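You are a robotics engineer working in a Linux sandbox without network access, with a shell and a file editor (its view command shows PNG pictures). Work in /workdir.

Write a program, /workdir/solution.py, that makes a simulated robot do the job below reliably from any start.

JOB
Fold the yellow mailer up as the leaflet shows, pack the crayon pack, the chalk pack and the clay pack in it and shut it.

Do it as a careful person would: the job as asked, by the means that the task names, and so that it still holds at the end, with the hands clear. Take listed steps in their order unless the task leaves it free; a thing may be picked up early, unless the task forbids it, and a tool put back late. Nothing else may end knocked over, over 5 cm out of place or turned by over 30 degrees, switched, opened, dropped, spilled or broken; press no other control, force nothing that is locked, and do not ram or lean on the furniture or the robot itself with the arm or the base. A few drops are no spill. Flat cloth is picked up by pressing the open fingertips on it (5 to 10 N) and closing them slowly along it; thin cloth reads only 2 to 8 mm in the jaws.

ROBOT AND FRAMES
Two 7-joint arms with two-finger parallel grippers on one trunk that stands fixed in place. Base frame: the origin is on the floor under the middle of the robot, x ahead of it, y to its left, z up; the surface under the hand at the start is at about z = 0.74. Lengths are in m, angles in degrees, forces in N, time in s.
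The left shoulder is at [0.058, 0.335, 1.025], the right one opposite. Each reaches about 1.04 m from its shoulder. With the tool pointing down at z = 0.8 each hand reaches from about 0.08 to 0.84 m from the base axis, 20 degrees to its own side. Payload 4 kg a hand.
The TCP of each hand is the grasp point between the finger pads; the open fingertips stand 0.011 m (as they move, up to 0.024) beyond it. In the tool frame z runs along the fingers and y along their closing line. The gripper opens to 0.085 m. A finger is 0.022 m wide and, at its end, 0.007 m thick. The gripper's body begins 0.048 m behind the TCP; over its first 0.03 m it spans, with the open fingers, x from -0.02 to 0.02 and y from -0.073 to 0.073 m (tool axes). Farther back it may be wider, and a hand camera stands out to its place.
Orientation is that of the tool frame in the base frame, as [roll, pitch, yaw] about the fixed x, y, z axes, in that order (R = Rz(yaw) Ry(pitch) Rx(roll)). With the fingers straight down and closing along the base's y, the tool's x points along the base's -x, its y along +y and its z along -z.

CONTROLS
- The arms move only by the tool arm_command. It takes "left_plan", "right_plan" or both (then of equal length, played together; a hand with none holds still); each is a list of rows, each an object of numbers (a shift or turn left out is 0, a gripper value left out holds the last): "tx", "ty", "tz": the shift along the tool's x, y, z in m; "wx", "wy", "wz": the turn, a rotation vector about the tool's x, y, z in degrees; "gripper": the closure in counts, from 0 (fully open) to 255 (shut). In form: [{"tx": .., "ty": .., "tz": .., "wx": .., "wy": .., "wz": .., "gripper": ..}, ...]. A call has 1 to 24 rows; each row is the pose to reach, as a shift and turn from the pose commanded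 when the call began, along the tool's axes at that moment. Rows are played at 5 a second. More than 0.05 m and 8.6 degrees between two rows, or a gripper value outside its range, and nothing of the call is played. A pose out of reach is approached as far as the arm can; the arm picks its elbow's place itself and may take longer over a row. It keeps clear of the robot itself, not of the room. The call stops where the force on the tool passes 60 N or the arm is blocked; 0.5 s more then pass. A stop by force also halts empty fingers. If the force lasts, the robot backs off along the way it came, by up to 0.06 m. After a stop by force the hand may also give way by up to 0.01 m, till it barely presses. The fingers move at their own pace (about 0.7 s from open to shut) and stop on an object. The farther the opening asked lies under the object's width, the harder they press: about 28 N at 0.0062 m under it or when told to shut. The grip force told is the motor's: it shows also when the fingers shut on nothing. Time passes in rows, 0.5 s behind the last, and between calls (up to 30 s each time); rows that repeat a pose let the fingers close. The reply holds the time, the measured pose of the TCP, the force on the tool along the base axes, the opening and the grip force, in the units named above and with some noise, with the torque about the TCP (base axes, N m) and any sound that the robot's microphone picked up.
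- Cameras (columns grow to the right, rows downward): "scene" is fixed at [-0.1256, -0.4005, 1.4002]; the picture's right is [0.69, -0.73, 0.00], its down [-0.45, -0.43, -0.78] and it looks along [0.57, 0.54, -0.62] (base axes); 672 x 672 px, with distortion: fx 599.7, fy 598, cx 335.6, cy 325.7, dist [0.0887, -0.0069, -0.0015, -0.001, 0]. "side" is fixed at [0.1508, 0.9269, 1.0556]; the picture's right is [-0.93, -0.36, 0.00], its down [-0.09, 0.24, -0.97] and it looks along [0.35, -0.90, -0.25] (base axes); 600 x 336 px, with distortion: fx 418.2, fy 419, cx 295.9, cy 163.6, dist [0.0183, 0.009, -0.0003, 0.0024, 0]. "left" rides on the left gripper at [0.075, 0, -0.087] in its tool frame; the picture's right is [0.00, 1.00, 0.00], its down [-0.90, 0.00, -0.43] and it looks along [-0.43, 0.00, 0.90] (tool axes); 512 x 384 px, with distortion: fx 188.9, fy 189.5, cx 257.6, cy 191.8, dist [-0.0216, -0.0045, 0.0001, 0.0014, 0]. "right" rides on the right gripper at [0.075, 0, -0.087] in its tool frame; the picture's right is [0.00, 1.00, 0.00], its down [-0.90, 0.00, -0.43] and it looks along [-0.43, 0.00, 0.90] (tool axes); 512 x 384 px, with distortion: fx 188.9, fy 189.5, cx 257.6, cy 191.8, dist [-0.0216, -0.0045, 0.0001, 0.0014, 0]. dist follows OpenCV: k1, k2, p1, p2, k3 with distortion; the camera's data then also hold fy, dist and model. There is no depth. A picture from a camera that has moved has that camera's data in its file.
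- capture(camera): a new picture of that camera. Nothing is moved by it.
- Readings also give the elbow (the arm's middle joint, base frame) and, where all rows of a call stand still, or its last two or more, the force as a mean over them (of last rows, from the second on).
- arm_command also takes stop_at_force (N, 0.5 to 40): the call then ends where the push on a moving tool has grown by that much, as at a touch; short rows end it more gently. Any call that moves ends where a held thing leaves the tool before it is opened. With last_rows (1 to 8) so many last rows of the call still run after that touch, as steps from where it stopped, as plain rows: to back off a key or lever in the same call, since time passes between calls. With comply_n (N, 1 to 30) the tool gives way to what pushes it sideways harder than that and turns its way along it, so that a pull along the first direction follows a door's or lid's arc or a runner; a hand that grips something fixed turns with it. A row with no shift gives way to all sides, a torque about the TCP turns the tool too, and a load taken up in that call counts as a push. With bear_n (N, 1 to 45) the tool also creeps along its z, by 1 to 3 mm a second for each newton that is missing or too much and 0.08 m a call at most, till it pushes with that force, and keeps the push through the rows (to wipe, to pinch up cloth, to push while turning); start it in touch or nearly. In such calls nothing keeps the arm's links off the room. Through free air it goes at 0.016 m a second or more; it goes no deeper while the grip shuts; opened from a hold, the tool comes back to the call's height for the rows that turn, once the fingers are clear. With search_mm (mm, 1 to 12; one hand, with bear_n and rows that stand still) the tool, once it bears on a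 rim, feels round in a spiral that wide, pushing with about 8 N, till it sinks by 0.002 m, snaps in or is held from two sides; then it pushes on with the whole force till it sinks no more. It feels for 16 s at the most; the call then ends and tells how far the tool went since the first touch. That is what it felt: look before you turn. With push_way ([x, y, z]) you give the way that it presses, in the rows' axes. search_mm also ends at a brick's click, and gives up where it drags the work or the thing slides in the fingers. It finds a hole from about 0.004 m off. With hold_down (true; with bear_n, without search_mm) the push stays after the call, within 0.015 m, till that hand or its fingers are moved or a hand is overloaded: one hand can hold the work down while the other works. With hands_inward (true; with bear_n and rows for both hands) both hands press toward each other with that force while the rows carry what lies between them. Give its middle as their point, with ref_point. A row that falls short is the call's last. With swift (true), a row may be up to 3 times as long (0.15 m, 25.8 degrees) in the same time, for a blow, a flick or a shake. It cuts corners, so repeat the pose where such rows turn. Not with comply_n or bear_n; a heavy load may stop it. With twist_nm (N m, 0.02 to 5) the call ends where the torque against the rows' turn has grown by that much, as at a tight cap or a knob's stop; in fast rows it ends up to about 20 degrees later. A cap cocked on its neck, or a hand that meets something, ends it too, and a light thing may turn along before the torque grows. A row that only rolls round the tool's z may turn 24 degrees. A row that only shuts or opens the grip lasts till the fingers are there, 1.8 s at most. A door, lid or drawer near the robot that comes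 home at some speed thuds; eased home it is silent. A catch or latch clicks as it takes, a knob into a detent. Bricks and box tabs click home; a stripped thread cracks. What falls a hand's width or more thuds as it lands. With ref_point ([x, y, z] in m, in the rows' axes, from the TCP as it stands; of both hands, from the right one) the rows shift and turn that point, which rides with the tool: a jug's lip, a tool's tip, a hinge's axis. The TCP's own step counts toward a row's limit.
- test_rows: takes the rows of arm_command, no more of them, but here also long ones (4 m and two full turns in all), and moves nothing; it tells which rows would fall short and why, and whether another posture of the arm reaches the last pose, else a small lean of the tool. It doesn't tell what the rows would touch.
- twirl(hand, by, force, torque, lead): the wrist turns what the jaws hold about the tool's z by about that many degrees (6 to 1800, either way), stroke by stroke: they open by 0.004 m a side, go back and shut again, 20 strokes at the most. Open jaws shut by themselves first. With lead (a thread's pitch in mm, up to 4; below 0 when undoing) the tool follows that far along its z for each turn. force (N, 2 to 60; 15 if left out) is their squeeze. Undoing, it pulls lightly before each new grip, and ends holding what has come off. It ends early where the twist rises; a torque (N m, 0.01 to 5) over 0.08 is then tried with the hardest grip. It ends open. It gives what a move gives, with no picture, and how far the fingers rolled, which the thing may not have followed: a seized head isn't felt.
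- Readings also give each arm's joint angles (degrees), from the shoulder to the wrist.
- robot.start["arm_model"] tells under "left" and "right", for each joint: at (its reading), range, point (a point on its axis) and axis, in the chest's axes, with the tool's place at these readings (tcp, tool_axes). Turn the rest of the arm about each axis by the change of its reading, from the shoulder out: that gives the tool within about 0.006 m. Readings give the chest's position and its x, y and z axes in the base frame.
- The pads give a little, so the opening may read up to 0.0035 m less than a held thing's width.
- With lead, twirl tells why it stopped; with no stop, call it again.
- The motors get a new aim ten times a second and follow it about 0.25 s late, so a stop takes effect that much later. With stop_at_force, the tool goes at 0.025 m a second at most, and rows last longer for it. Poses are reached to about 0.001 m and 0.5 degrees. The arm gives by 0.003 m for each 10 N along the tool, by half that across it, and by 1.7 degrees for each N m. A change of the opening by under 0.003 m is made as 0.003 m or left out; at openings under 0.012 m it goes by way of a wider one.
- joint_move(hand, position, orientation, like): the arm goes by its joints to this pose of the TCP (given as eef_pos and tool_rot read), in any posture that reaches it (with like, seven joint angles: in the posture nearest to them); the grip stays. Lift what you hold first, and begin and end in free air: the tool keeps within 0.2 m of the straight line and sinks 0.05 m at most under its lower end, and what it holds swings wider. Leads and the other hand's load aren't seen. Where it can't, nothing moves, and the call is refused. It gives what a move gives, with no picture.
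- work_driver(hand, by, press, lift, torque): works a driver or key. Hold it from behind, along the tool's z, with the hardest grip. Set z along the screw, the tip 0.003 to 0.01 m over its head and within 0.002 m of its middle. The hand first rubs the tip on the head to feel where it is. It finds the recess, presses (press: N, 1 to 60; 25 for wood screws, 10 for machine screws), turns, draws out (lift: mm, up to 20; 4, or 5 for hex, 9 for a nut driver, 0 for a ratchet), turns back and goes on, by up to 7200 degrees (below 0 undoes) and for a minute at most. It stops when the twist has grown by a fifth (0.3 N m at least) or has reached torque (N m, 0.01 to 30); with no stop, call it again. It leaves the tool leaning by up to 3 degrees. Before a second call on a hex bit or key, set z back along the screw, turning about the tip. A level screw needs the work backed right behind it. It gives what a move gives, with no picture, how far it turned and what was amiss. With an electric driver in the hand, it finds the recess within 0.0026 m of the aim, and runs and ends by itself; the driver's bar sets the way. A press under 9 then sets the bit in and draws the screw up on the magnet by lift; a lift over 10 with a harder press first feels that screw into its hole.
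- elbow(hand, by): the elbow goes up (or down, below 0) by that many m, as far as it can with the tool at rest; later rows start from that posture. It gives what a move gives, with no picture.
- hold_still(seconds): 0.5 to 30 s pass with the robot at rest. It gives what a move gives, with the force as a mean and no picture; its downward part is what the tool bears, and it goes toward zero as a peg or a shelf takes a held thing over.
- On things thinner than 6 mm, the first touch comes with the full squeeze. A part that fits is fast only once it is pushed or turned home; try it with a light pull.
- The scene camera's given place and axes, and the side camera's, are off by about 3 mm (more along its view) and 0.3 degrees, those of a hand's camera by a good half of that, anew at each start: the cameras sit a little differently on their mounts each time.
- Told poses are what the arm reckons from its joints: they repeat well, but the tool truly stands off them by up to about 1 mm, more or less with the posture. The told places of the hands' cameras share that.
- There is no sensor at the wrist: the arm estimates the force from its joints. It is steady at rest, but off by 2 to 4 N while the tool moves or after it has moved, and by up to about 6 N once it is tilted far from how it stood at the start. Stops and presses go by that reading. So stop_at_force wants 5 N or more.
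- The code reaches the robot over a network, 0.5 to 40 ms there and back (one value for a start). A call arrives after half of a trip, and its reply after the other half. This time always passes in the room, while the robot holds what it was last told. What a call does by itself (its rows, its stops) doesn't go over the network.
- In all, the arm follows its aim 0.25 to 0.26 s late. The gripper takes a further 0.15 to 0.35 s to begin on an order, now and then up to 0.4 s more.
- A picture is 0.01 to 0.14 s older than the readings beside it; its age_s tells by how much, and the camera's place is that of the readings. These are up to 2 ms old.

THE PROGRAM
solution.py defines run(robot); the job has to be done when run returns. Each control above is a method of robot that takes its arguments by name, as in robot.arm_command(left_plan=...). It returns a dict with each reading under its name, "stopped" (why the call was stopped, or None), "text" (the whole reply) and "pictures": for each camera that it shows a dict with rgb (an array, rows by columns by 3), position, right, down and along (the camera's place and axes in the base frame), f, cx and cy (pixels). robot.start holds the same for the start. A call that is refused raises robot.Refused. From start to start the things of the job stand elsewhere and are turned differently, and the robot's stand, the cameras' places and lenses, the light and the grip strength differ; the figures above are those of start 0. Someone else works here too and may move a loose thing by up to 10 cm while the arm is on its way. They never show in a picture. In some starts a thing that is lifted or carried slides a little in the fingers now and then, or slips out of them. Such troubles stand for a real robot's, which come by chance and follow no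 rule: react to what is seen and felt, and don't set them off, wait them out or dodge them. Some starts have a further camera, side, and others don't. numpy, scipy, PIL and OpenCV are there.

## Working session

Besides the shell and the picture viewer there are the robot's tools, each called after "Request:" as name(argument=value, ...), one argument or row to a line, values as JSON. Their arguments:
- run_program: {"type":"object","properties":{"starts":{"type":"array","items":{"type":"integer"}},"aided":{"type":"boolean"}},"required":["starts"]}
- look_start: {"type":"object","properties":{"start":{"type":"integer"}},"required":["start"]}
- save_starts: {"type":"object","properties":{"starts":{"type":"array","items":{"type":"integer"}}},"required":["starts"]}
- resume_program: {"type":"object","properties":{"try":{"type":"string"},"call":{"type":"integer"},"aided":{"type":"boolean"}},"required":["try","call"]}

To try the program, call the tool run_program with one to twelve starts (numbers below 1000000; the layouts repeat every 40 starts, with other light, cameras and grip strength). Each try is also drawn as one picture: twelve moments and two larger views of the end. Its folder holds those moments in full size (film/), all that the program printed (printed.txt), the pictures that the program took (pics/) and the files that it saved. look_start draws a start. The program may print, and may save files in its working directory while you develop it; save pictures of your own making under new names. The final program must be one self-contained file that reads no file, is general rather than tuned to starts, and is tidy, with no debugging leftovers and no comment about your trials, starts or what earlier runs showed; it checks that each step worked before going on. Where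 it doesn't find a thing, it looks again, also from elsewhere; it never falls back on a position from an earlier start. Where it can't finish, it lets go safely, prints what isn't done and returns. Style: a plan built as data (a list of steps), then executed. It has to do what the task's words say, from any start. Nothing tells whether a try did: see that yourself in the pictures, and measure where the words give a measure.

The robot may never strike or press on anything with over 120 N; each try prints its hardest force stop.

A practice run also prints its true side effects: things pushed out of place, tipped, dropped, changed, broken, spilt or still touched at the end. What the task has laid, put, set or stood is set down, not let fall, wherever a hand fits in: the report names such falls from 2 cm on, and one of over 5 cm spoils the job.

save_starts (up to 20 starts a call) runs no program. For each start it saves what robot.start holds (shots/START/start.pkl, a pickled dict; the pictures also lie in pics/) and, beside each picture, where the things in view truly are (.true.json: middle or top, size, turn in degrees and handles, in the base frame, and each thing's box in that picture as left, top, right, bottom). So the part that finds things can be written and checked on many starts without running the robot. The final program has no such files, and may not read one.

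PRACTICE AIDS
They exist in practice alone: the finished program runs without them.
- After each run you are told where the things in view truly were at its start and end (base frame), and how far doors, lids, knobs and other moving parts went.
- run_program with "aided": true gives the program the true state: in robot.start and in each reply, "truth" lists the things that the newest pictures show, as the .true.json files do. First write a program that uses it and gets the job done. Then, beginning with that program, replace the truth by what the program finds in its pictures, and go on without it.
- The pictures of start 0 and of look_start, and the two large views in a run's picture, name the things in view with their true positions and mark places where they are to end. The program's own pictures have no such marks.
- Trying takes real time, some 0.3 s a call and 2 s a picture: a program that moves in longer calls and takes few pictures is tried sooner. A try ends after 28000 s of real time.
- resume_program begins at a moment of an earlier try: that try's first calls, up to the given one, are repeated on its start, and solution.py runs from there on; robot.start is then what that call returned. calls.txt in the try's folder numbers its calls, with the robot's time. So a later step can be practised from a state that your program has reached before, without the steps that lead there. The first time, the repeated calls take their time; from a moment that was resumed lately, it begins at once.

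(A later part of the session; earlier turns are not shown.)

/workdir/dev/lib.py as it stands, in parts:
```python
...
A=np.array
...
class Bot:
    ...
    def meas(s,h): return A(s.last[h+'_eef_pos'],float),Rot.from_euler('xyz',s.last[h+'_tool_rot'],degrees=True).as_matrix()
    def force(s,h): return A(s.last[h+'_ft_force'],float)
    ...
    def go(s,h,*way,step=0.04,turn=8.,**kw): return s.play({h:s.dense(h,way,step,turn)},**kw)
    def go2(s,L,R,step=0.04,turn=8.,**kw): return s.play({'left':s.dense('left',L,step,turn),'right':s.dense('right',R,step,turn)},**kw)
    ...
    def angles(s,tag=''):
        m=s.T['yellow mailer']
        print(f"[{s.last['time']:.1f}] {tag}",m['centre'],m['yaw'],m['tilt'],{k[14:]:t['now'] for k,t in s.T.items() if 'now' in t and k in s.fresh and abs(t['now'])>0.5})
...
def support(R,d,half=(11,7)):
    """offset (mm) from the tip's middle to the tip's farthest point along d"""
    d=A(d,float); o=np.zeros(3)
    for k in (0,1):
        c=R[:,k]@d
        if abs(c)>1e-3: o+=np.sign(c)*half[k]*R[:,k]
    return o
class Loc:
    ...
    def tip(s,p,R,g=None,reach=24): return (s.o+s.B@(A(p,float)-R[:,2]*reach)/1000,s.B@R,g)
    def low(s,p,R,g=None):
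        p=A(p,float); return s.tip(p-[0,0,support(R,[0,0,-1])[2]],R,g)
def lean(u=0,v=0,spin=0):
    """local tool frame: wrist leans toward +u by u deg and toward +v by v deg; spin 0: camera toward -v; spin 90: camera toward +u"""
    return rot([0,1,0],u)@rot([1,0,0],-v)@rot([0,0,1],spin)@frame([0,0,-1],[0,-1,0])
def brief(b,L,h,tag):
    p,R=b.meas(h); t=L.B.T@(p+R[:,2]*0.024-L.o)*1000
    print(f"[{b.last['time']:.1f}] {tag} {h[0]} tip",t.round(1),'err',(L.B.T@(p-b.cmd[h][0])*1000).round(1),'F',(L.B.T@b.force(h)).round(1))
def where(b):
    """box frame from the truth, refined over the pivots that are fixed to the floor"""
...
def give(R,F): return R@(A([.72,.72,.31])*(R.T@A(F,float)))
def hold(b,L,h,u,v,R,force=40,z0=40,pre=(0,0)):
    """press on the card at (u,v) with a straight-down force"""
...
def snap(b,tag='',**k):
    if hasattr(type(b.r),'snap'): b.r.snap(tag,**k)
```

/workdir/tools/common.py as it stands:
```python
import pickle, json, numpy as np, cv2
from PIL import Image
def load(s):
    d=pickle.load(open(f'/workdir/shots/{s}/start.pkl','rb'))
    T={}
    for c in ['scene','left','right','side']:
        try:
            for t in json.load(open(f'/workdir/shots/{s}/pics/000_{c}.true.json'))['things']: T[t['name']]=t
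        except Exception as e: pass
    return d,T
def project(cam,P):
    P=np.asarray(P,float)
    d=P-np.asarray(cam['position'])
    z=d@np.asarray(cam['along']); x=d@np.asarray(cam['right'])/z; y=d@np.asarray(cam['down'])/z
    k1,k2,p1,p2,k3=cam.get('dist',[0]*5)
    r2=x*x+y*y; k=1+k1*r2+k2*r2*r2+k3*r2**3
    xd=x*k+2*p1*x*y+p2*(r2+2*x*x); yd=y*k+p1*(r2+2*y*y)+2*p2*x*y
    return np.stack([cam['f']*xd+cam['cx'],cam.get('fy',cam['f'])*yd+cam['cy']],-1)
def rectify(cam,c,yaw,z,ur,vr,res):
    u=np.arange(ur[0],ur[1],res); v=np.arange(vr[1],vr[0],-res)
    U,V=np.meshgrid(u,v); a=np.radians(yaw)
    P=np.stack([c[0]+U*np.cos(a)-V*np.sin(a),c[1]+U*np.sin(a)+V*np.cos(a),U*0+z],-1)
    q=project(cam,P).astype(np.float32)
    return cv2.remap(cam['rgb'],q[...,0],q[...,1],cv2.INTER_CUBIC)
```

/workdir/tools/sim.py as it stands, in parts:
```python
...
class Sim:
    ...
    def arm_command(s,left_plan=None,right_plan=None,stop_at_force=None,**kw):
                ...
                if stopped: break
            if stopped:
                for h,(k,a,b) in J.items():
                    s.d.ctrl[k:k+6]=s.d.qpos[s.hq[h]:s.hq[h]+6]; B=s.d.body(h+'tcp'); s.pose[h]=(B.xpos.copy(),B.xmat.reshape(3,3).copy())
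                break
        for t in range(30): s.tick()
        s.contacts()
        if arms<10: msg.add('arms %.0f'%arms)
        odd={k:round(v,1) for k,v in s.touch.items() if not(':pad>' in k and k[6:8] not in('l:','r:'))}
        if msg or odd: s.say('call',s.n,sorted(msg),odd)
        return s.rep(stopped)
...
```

```bash
cd /workdir
sed -i "s/odd={k:round(v,1)/odd={k:round(float(v),1)/" tools/sim.py
cat >> dev/lib.py <<'E'
U_,V_,Z_=np.eye(3)
def nose(L,p,R,d,g=None):
    """pose with the corner of the shut fingertips that leads along d at p"""
    return L.tip(A(p,float)-support(R,d),R,g)
def tipat(b,L,h):
    p,R=b.meas(h); return L.B.T@(p+R[:,2]*0.024-L.o)*1000
def arc(hinge,out,th,r):
    t=np.radians(th); return A(hinge,float)+r*(np.cos(t)*A(out,float)+np.sin(t)*Z_)
def edge_lift(b,L,h,hinge,out,r,R,N=20,to=50,T=5.5):
    out=A(out,float); d=-out-0.5*Z_; s=support(R,d); low=support(R,-Z_)[2]-s[2]
    def pose(th,N,off=0):
        e=arc([0,0,0],out,th,1); F=-N*e+(min(th/13,1)*T*arc([0,0,0],out,th+90,1) if N>0 else 0)
        return nose(L,arc(hinge,out,th,r)+give(R,F)+off,R,d)
    up=-low*Z_
    b.go(h,pose(0,-9,20*Z_+up)+(255,)); f0=L.B.T@b.force(h)
    b.go(h,pose(0,-9,up-Z_),pose(0,0,up-1.5*Z_),pose(0,N,up-4*Z_),pose(0,N,up-4*Z_),step=0.006); brief(b,L,h,'edge')
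    b.go(h,*[pose(t,N,up-4*Z_*(1-t/9)) for t in (3,6,9)]); brief(b,L,h,'9'); b.angles()
    F=L.B.T@b.force(h)-f0; have=tipat(b,L,h)+s; fix=np.clip(arc(hinge,out,9,r)[2]-have[2],-6,3)*Z_
    b.go(h,*[pose(t,N,up+fix*min(1,(t-9)/9)) for t in np.arange(12,to+1,3)]); brief(b,L,h,to); b.angles()
    b.go(h,pose(to-2,0),pose(to-5,-10),pose(to-15,-24)); b.angles('released')
E
cat > dev/c.py <<'E'
def front_wall(b,L):
    Rh=lean(-38,0); U=-42; R1=lean(20,0); R2=lean(30,-12)
    b.go2([L.low([-100,20,130],Rh,255)],[L.low([U,-125,100],R1,255)])
    hold(b,L,'left',-60,20,Rh,44,pre=(0,-8))
    edge_lift(b,L,'right',[U,-49,0],-V_,58.5,R1); snap(b)
    def at(th,r,dz=0,R=R2): return nose(L,arc([U,-49,1.4],-V_,th,r)+dz*Z_,R,V_-0.5*Z_)
    b.go('right',at(22,72,-17))
    b.go('right',*[at(t,r,dz) for t,r,dz in ((22,60,-17),(22,55,-17),(30,54,-17),(40,54,-17),(50,54,-16),(60,54,-15),(70,54,-13),(80,55,-11))],step=0.01); brief(b,L,'right','80'); b.angles(); snap(b)
    b.go('right',*[at(t,47) for t in range(90,135,10)]); brief(b,L,'right','130'); b.angles()
    for t in (140,147,154):
        b.go('right',*[at(t,47)]*2,step=0.008); brief(b,L,'right',t); b.angles()
    snap(b)
    b.go('right',*[at(t,47) for t in range(145,55,-10)]); b.angles('released'); snap(b)
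def ear(b,L,h,s,f,leans):
    """s: +1 right, f: +1 back"""
    H=A([s*90,f*49.5,10.])
    def at(th,r=37,dz=0):
        t=np.radians(th); e=A([s*np.cos(t),-f*np.sin(t),0]); n=A([-s*np.sin(t),-f*np.cos(t),0])
        R=lean(s*np.interp(th,*zip(*[(a,u) for a,u,v in leans])),np.interp(th,*zip(*[(a,v) for a,u,v in leans])))
        back=-np.interp(th,[0,90,180],[12.5,10,12.5])
        return L.low(H+r*e+back*n+dz*Z_,R)
    return at
def ears(b,L,s,h):
    at=ear(b,L,h,s,-1,[(0,20,0),(60,15,0),(110,5,-5),(170,5,-10)])
    b.go(h,at(-25,37,70),at(-25),step=0.03)
    for a,c in ((-25,40),(40,100),(100,140),(140,170)):
        b.go(h,*[at(t) for t in np.arange(a+10,c+1,10)]); brief(b,L,h,c); b.angles(); snap(b,c,views=((-90,80),))
    b.go(h,*[at(t) for t in range(160,69,-10)],at(60,37,10),at(60,45,70)); b.angles('released')
    at=ear(b,L,h,s,1,[(0,50,0),(40,45,-5),(100,12,-20),(170,5,-28)])
    b.go(h,at(-25,80,50),at(-25,80),at(-25),step=0.03); snap(b,'',views=((-20,20),))
    for a,c in ((-25,40),(40,100),(100,140),(140,170)):
        b.go(h,*[at(t) for t in np.arange(a+10,c+1,10)]); brief(b,L,h,c); b.angles(); snap(b,c,views=((-20,20),))
    b.go(h,*[at(t) for t in range(160,69,-10)],at(60,45),at(60,70,20)); b.angles('released')
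SIM=dict(box=(0.44,0.17,-90),fold={'back wall':82,'tuck flap':21})
def run(robot):
    b=Bot(robot); front_wall(b,where(b)); ears(b,where(b),1,'right'); b.angles('end')
E
cat dev/lib.py dev/c.py > v/t.py; python3 tools/sim.py 16 v/t.py
```

```text
   ## call 2 [] {'l:block>left lid wing': 37.7}
   ## call 3 [] {'l:block>left lid wing': 17.6}
   ## call 4 [] {'l:block>left lid wing': 12.9, 'l:wedge>floor': 36.9, 'l:body>left lid wing': 1.2}
[6.2] hold l tip [-62.4  18.1   7. ] err [ 9.3  7.5 26.4] F [-5.7 10.4 52.5]
   ## call 5 [] {'l:wedge>floor': 37.1, 'l:body>left lid wing': 0.5, 'l:block>left lid wing': 2.3}
   ## call 6 [] {'l:wedge>floor': 37.9, 'l:body>left lid wing': 0.6, 'l:block>left lid wing': 2.6}
[9.4] edge r tip [ -50.7 -112.6    5.3] err [-1.7 -7.6  6.7] F [  1.2 -10.   18.7]
   ## call 7 [] {'l:wedge>floor': 38.2, 'l:body>left lid wing': 0.6, 'l:block>left lid wing': 2.7}
[10.3] 9 r tip [ -48.7 -103.1   11.8] err [-0. -0.  0.] F [-0.  0.  0.]
[10.3]  [0.4295, 0.1729, 0.7414] -95.3 0.0 {'back wall': 73.6, 'lid': 38.0, 'tuck flap': 21.1, 'left lid wing': 1.9}
   ## call 8 [] {'l:wedge>floor': 39.1, 'l:body>left lid wing': 0.6, 'l:block>left lid wing': 3.1}
[13.2] 50 r tip [-47.1 -86.6  41.6] err [-0. -0.  0.] F [-0.  0.  0.]
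[13.2]  [0.4295, 0.1729, 0.7414] -95.3 0.0 {'back wall': 73.6, 'lid': 38.1, 'tuck flap': 21.1, 'left lid wing': 1.9}
   ## call 9 [] {'l:wedge>floor': 39.3, 'l:body>left lid wing': 0.5, 'l:block>left lid wing': 3.0}
[14.1] released [0.4295, 0.1728, 0.7414] -95.2 0.0 {'back wall': 73.6, 'lid': 38.1, 'tuck flap': 21.1, 'left lid wing': 1.9}
   ## call 10 [] {'l:wedge>floor': 39.4, 'l:body>left lid wing': 0.5, 'l:block>left lid wing': 3.1}
   ## call 11 [] {'l:wedge>floor': 40.0, 'l:body>left lid wing': 0.5, 'l:block>left lid wing': 3.2}
[17.7] 80 r tip [-49.2 -69.3  46.1] err [-0. -0.  0.] F [-0.  0.  0.]
[17.7]  [0.4294, 0.1728, 0.7414] -95.2 0.0 {'back wall': 73.6, 'lid': 38.1, 'tuck flap': 21.1, 'left lid wing': 2.0}
   ## call 12 [] {'l:wedge>floor': 40.1, 'l:body>left lid wing': 0.5, 'l:block>left lid wing': 3.4, 'r:block>tuck flap': 0.6}
[19.0] 130 r tip [-49.2 -29.7  38.9] err [-0.  -0.1 -0. ] F [-0.  -0.4 -0.1]
[19.0]  [0.4293, 0.1728, 0.7414] -95.2 0.0 {'back wall': 73.2, 'lid': 35.1, 'tuck flap': 20.0, 'left lid wing': 5.0}
   ## call 13 [] {'l:wedge>floor': 38.3, 'r:block>tuck flap': 0.7, 'l:block>left lid wing': 3.3}
[19.9] 140 r tip [-49.2 -23.9  33.1] err [-0.  -0.1 -0. ] F [-0.  -0.5 -0.1]
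[19.9]  [0.4293, 0.1728, 0.7414] -95.2 0.0 {'back wall': 73.2, 'lid': 34.8, 'tuck flap': 19.9, 'left lid wing': 5.4}
   ## call 14 [] {'l:wedge>floor': 38.4, 'r:block>tuck flap': 0.7, 'l:block>left lid wing': 2.2}
[20.6] 147 r tip [-49.2 -20.5  28.5] err [-0.  -0.1 -0.1] F [-0.  -0.5 -0.2]
[20.6]  [0.4293, 0.1728, 0.7414] -95.2 0.0 {'back wall': 73.2, 'lid': 34.8, 'tuck flap': 20.0, 'left lid wing': 5.3}
   ## call 15 [] {'l:wedge>floor': 38.9, 'l:block>left lid wing': 3.5, 'r:block>tuck flap': 0.7}
[21.3] 154 r tip [-49.2 -17.7  23.5] err [-0.  -0.1 -0.1] F [-0.  -0.4 -0.2]
[21.3]  [0.4293, 0.1727, 0.7414] -95.2 0.0 {'back wall': 73.2, 'lid': 35.2, 'tuck flap': 20.1, 'left lid wing': 5.0}
   ## call 16 [] {'l:wedge>floor': 39.7, 'r:block>tuck flap': 1.3, 'l:block>left lid wing': 2.9}
[23.4] released [0.4292, 0.1727, 0.7414] -95.2 0.0 {'back wall': 73.7, 'lid': 37.7, 'tuck flap': 20.6, 'left lid wing': 1.7}
   ## call 17 [] {'l:wedge>floor': 40.1, 'l:block>left lid wing': 2.8}
   ## call 18 [] {'l:wedge>floor': 40.4, 'l:block>left lid wing': 2.9}
[27.0] 40 r tip [126.9 -37.7  12.1] err [-0. -0.  0.] F [-0.  0.  0.]
[27.0]  [0.4292, 0.1727, 0.7414] -95.2 0.0 {'back wall': 73.8, 'lid': 38.1, 'tuck flap': 21.0, 'left lid wing': 1.3}
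   ## call 19 [] {'l:wedge>floor': 40.5, 'l:block>left lid wing': 2.9, 'r:block>right lid wing': 1.7}
[28.5] 100 r tip [ 93.8 -11.5  11.6] err [ 0.1 -0.2 -0. ] F [ 0.3 -0.7 -0. ]
[28.5]  [0.4291, 0.1727, 0.7414] -95.2 0.0 {'back wall': 72.5, 'lid': 35.0, 'tuck flap': 21.0, 'left lid wing': 5.4}
   ## call 20 [] {'l:wedge>floor': 40.1, 'r:block>right lid wing': 1.1, 'l:block>left lid wing': 14.2, 'r:block>lid': 25.0, 'r:wrist>tuck flap': 1.6}
[29.6] 140 r tip [ 78.1 -15.6  13.7] err [9.1 1.1 1.6] F [28.9 -1.1  4.5]
[29.6]  [0.429, 0.1726, 0.7449] -95.0 2.2 {'back wall': 75.9, 'lid': 37.5, 'tuck flap': 20.0, 'left front ear': 2.1, 'left lid wing': -4.7, 'left outer wall': 2.2}
   ## call 21 [] {'l:wedge>floor': 9.5, 'r:block>lid': 35.1, 'r:wrist>tuck flap': 1.5, 'l:block>left lid wing': 23.3, 'l:link>lid': 2.4, 'r:block>tuck flap': 34.1, 'l:knuckle>left lid wing': 3.7}
[30.5] 170 r tip [ 65.9 -29.6  15. ] err [10.3  1.   2.4] F [34.7 -2.9  6.5]
[30.5]  [0.4229, 0.1794, 0.7449] -98.0 2.2 {'back wall': 77.1, 'lid': 38.5, 'tuck flap': 23.4, 'left front ear': 2.1, 'left lid wing': -6.5, 'left outer wall': 2.2}
   ## call 22 [] {'r:block>tuck flap': 32.7, 'l:block>left lid wing': 17.3, 'l:wedge>floor': 22.3, 'r:block>lid': 1.3, 'r:block>right lid wing': 1.6}
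[33.4] released [0.423, 0.1791, 0.7414] -98.0 0.0 {'back wall': 69.5, 'lid': 37.1, 'tuck flap': 21.1}
   ## call 23 [] {'l:wedge>floor': 19.3, 'l:block>left lid wing': 2.8}
   ## call 24 [] {'l:wedge>floor': 22.4, 'l:block>left lid wing': 4.6, 'r:wedge>right back ear': 4.0, 'l:body>left lid wing': 1.1}
[37.0] 40 r tip [127.5  39.5  15.8] err [0.5 1.6 0.2] F [1.4 2.3 0.7]
[37.0]  [0.4229, 0.179, 0.7414] -98.0 0.0 {'back wall': 78.4, 'lid': 34.3, 'tuck flap': 21.1, 'right back ear': 23.1, 'left lid wing': -2.3}
   ## call 25 [] {'l:wedge>floor': 23.8, 'l:body>left lid wing': 0.8, 'r:wedge>right back ear': 4.4, 'l:block>left lid wing': 9.7, 'r:link>right lid wing': 34.5}
[38.5] 100 r tip [96.4 11.4 16. ] err [2.6 0.  0.8] F [ 6.2 -1.   2.6]
[38.5]  [0.4223, 0.1802, 0.7414] -98.4 0.0 {'back wall': 70.5, 'lid': 39.5, 'tuck flap': 21.0, 'right back ear': 97.6, 'right lid wing': 120.5, 'left lid wing': -3.9}
   ## call 26 [] {'l:wedge>floor': 25.3, 'r:link>right lid wing': 6.5, 'l:block>left lid wing': 7.3, 'r:wedge>right back ear': 5.1, 'r:palm>right lid wing': 4.8, 'r:block>right lid wing': 7.0}
[39.6] 140 r tip [75.1 15.3 14.6] err [ 5.8 -1.6 -0.8] F [13.2 -2.8 -0.7]
[39.6]  [0.4223, 0.1802, 0.7414] -98.4 0.0 {'back wall': 70.6, 'lid': 34.8, 'tuck flap': 20.9, 'right back ear': 135.9, 'right lid wing': 118.1}
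   ## call 27 [] {'l:wedge>floor': 34.4, 'r:palm>right lid wing': 4.4, 'r:block>right lid wing': 17.3, 'l:block>left lid wing': 11.3, 'r:wedge>right back ear': 2.9, 'r:body>right lid wing': 5.7}
[40.5] 170 r tip [57.5 27.9 16.4] err [ 1.7 -3.   0.8] F [ 3.6 -6.7  4. ]
[40.5]  [0.423, 0.1799, 0.7414] -98.0 0.0 {'back wall': 64.2, 'lid': 33.3, 'tuck flap': 21.1, 'right back ear': 165.3, 'right lid wing': 112.2, 'left lid wing': 9.0}
   ## call 28 [] {'l:wedge>floor': 30.1, 'r:body>right lid wing': 6.2, 'r:palm>right lid wing': 5.2, 'l:block>left lid wing': 10.3, 'r:wedge>right back ear': 2.6, 'r:link>right lid wing': 2.1}
[43.2] released [0.423, 0.1798, 0.7414] -98.0 0.0 {'back wall': 69.5, 'lid': 35.8, 'tuck flap': 21.2, 'right back ear': 93.3, 'right lid wing': 68.9, 'left lid wing': -0.9}
[43.2] end [0.423, 0.1798, 0.7414] -98.0 0.0 {'back wall': 69.5, 'lid': 35.8, 'tuck flap': 21.2, 'right back ear': 93.3, 'right lid wing': 68.9, 'left lid wing': -0.9}
sim 28 calls 43 s; real 7 hardest 56
```

View /workdir/v/s.png

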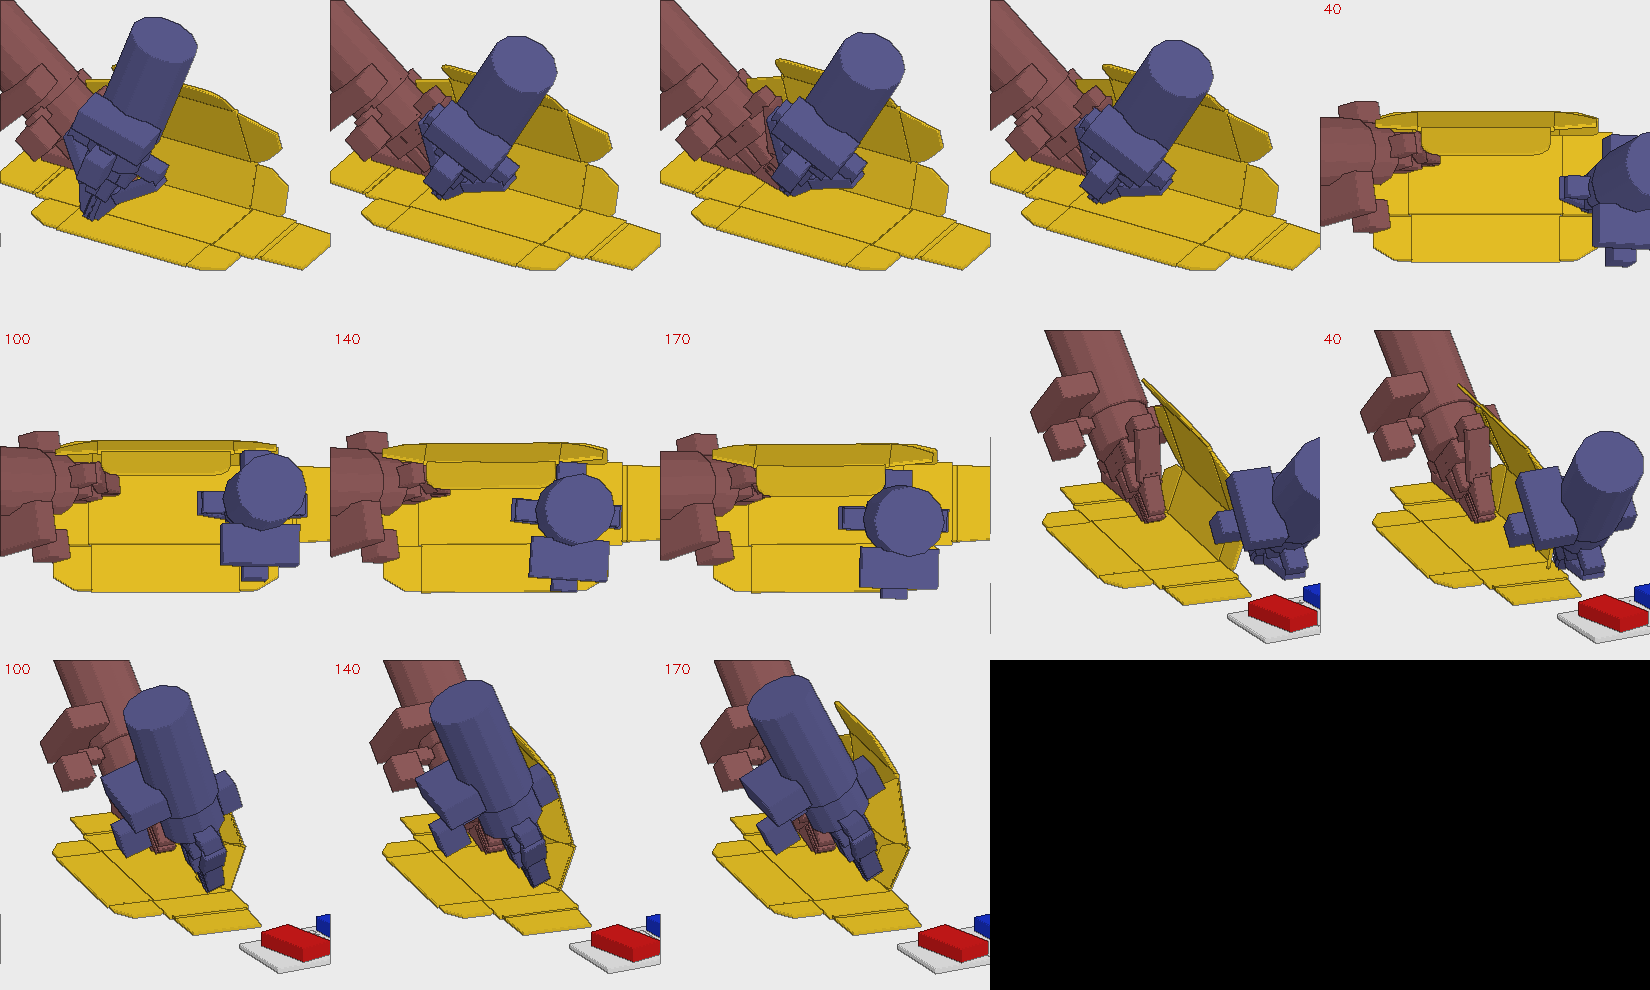

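```bash
cd /workdir; ls dev tools runs; cat dev/lib.py
```

```text
dev:
ab.py
blank.py
c.py
e1.py
e2.py
e3.py
kin.py
lib.py
main.py
shape.py
x.py

runs:
003_start3
004_start3
005_start3
006_start3
007_start3
008_start3
009_start3
010_start3
011_start16
012_start16
013_start16
014_start16
015_start16
016_start16
017_start16
018_start16
019_start16

tools:
avg.py
common.py
dry.py
fing.py
grip.py
lay.py
maps.py
mont.py
reach.py
sim.py
import time, json, pickle
import numpy as np, cv2
from scipy.spatial.transform import Rotation as Rot, Slerp
from PIL import Image
np.set_printoptions(precision=4, suppress=True, linewidth=200)
A=np.array
def unit(v): v=A(v,float); return v/np.linalg.norm(v)
def rot(axis,deg): return Rot.from_rotvec(unit(axis)*np.radians(deg)).as_matrix()
def frame(z,x):
    z=unit(z); x=A(x,float); x=unit(x-z*(x@z)); return np.stack([x,np.cross(z,x),z],1)
DOWN=np.diag([-1.,1,-1])
class Bot:
    def __init__(s,robot):
        s.r=robot; s.last=robot.start; s.cmd={}; s.T={}; s.n=0
        for h in ('left','right'): s.sync(h)
        s.absorb(robot.start)
    def absorb(s,rep):
        s.last={**s.last,**rep}
        tr=rep.get('truth')
        if tr:
            for t in (tr['things'] if isinstance(tr,dict) else tr): s.T[t['name']]=t
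            s.fresh=[t['name'] for t in (tr['things'] if isinstance(tr,dict) else tr)]
        return rep
    def meas(s,h): return A(s.last[h+'_eef_pos'],float),Rot.from_euler('xyz',s.last[h+'_tool_rot'],degrees=True).as_matrix()
    def force(s,h): return A(s.last[h+'_ft_force'],float)
    def sync(s,h): s.cmd[h]=s.meas(h)
    def rows(s,h,poses):
        p0,R0=s.cmd[h]; out=[]
        for p,R,g in poses:
            t=R0.T@(p-p0); w=np.degrees(Rot.from_matrix(R0.T@R).as_rotvec())
            row=dict(tx=t[0],ty=t[1],tz=t[2],wx=w[0],wy=w[1],wz=w[2]); row={k:float(v) for k,v in row.items()}
            if g is not None: row['gripper']=float(g)
            out.append(row)
        return out
    def play(s,plans,**kw):
        n=max(len(v) for v in plans.values())
        plans={h:v+[v[-1]]*(n-len(v)) for h,v in plans.items()}
        for i in range(0,n,20):
            part={h:v[i:i+20] for h,v in plans.items()}
            rep=s.absorb(s.r.arm_command(**{h+'_plan':s.rows(h,v) for h,v in part.items()},**kw))
            for h,v in part.items(): s.cmd[h]=v[-1][:2]
            for h in part:
                if np.linalg.norm(s.meas(h)[0]-s.cmd[h][0])>0.015+0.0008*np.linalg.norm(s.force(h)) and not rep['stopped']:
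                    raise RuntimeError('short '+h+' '+' | '.join(l for l in rep['text'].split('\n') if not l.startswith(('left_e','right_e','chest','left_ft','right_ft'))))
            if rep['stopped']:
                print('STOP',rep['stopped'])
                for h in part: s.sync(h)
                break
        return rep
    def dense(s,h,way,step=0.04,turn=8.):
        p0,R0=s.cmd[h]; out=[]
        for w in way:
            p,R=A(w[0],float),w[1]; g=w[2] if len(w)>2 else None
            rv=Rot.from_matrix(R0.T@R).as_rotvec()
            n=max(1,int(np.ceil(max(np.linalg.norm(p-p0)/step,np.degrees(np.linalg.norm(rv))/turn)-1e-6)))
            for k in range(1,n+1): out.append((p0+(p-p0)*k/n,R0@Rot.from_rotvec(rv*k/n).as_matrix(),g))
            p0,R0=p,R
        return out
    def go(s,h,*way,step=0.04,turn=8.,**kw): return s.play({h:s.dense(h,way,step,turn)},**kw)
    def go2(s,L,R,step=0.04,turn=8.,**kw): return s.play({'left':s.dense('left',L,step,turn),'right':s.dense('right',R,step,turn)},**kw)
    def cap(s,c):
        return s.absorb(s.r.capture(camera=c))['pictures'][c]
    def show(s,tag,h=None):
        for k in ([h] if h else ['left','right']):
            p,R=s.meas(k); print(f"[{s.last['time']:.1f}] {tag} {k}: p",p,'err',(p-s.cmd[k][0])*1000,'F',s.force(k),'open',s.last[k+'_opening'],'q',s.last[k+'_joint angles'])
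    def angles(s,tag=''):
        m=s.T['yellow mailer']
        print(f"[{s.last['time']:.1f}] {tag}",m['centre'],m['yaw'],m['tilt'],{k[14:]:t['now'] for k,t in s.T.items() if 'now' in t and k in s.fresh and abs(t['now'])>0.5})
    def box(s):
        m=s.T['yellow mailer']; return A([m['centre'][0],m['centre'][1],0.74]),rot([0,0,1],m['yaw'])
def support(R,d,half=(11,7)):
    """offset (mm) from the tip's middle to the tip's farthest point along d"""
    d=A(d,float); o=np.zeros(3)
    for k in (0,1):
        c=R[:,k]@d
        if abs(c)>1e-3: o+=np.sign(c)*half[k]*R[:,k]
    return o
class Loc:
    def __init__(s,o,B): s.o=o; s.B=B
    def tip(s,p,R,g=None,reach=24): return (s.o+s.B@(A(p,float)-R[:,2]*reach)/1000,s.B@R,g)
    def low(s,p,R,g=None):
        p=A(p,float); return s.tip(p-[0,0,support(R,[0,0,-1])[2]],R,g)
def lean(u=0,v=0,spin=0):
    """local tool frame: wrist leans toward +u by u deg and toward +v by v deg; spin 0: camera toward -v; spin 90: camera toward +u"""
    return rot([0,1,0],u)@rot([1,0,0],-v)@rot([0,0,1],spin)@frame([0,0,-1],[0,-1,0])
def brief(b,L,h,tag):
    p,R=b.meas(h); t=L.B.T@(p+R[:,2]*0.024-L.o)*1000
    print(f"[{b.last['time']:.1f}] {tag} {h[0]} tip",t.round(1),'err',(L.B.T@(p-b.cmd[h][0])*1000).round(1),'F',(L.B.T@b.force(h)).round(1))
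def where(b):
    """box frame from the truth, refined over the pivots that are fixed to the floor"""
    m=b.T['yellow mailer']; P=[[0,0]]; Q=[m['centre'][:2]]
    K={'back wall':(0,49),'front wall':(0,-49),'right outer wall':(93.4,0),'left outer wall':(-93.4,0)}
    for k,p in K.items():
        if 'yellow mailer '+k in b.fresh: P.append(p); Q.append(b.T['yellow mailer '+k]['pivot'][:2])
    P=A(P)/1000; Q=A(Q); B=rot([0,0,1],m['yaw'])
    c=(Q-P@B[:2,:2].T).mean(0)
    return Loc(A([c[0],c[1],0.74]),B)
def press(b,L,h,u,v,R,force=35,z0=40):
    b.go(h,L.low([u,v,z0],R,255),L.low([u,v,10],R))
    b.go(h,*[L.low([u,v,2.7-force/3.1],R)]*2,step=0.005); brief(b,L,h,'hold')
def corner(L,p,R,d,g=None):
    """pose with the tip's edge that faces d at p"""
    return L.tip(A(p,float)-11*np.sign(R[:,0]@d)*R[:,0],R,g)
def give(R,F): return R@(A([.72,.72,.31])*(R.T@A(F,float)))
def hold(b,L,h,u,v,R,force=40,z0=40,pre=(0,0)):
    """press on the card at (u,v) with a straight-down force"""
    want=A([pre[0],pre[1],-force],float); p=A([u,v,3.5])
    b.go(h,L.low([u,v,z0],R,255),L.low(p+[0,0,4],R))
    f0=L.B.T@b.force(h); off=give(R,want)
    b.go(h,L.low(p,R),L.low(p+off,R),L.low(p+off,R),step=0.008)
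    miss=want+(L.B.T@b.force(h)-f0)
    if np.linalg.norm(miss)>5: off=off+give(R,miss); b.go(h,*[L.low(p+off,R)]*2)
    brief(b,L,h,'hold'); b.back=getattr(b,'back',{}); b.back[h]=[L.low(p,R),L.low(p+[0,0,8],R)]
def snap(b,tag='',**k):
    if hasattr(type(b.r),'snap'): b.r.snap(tag,**k)
U_,V_,Z_=np.eye(3)
def nose(L,p,R,d,g=None):
    """pose with the corner of the shut fingertips that leads along d at p"""
    return L.tip(A(p,float)-support(R,d),R,g)
def tipat(b,L,h):
    p,R=b.meas(h); return L.B.T@(p+R[:,2]*0.024-L.o)*1000
def arc(hinge,out,th,r):
    t=np.radians(th); return A(hinge,float)+r*(np.cos(t)*A(out,float)+np.sin(t)*Z_)
def edge_lift(b,L,h,hinge,out,r,R,N=20,to=50,T=5.5):
    out=A(out,float); d=-out-0.5*Z_; s=support(R,d); low=support(R,-Z_)[2]-s[2]
    def pose(th,N,off=0):
        e=arc([0,0,0],out,th,1); F=-N*e+(min(th/13,1)*T*arc([0,0,0],out,th+90,1) if N>0 else 0)
        return nose(L,arc(hinge,out,th,r)+give(R,F)+off,R,d)
    up=-low*Z_
    b.go(h,pose(0,-9,20*Z_+up)+(255,)); f0=L.B.T@b.force(h)
    b.go(h,pose(0,-9,up-Z_),pose(0,0,up-1.5*Z_),pose(0,N,up-4*Z_),pose(0,N,up-4*Z_),step=0.006); brief(b,L,h,'edge')
    b.go(h,*[pose(t,N,up-4*Z_*(1-t/9)) for t in (3,6,9)]); brief(b,L,h,'9'); b.angles()
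    F=L.B.T@b.force(h)-f0; have=tipat(b,L,h)+s; fix=np.clip(arc(hinge,out,9,r)[2]-have[2],-6,3)*Z_
    b.go(h,*[pose(t,N,up+fix*min(1,(t-9)/9)) for t in np.arange(12,to+1,3)]); brief(b,L,h,to); b.angles()
    b.go(h,pose(to-2,0),pose(to-5,-10),pose(to-15,-24)); b.angles('released')
```

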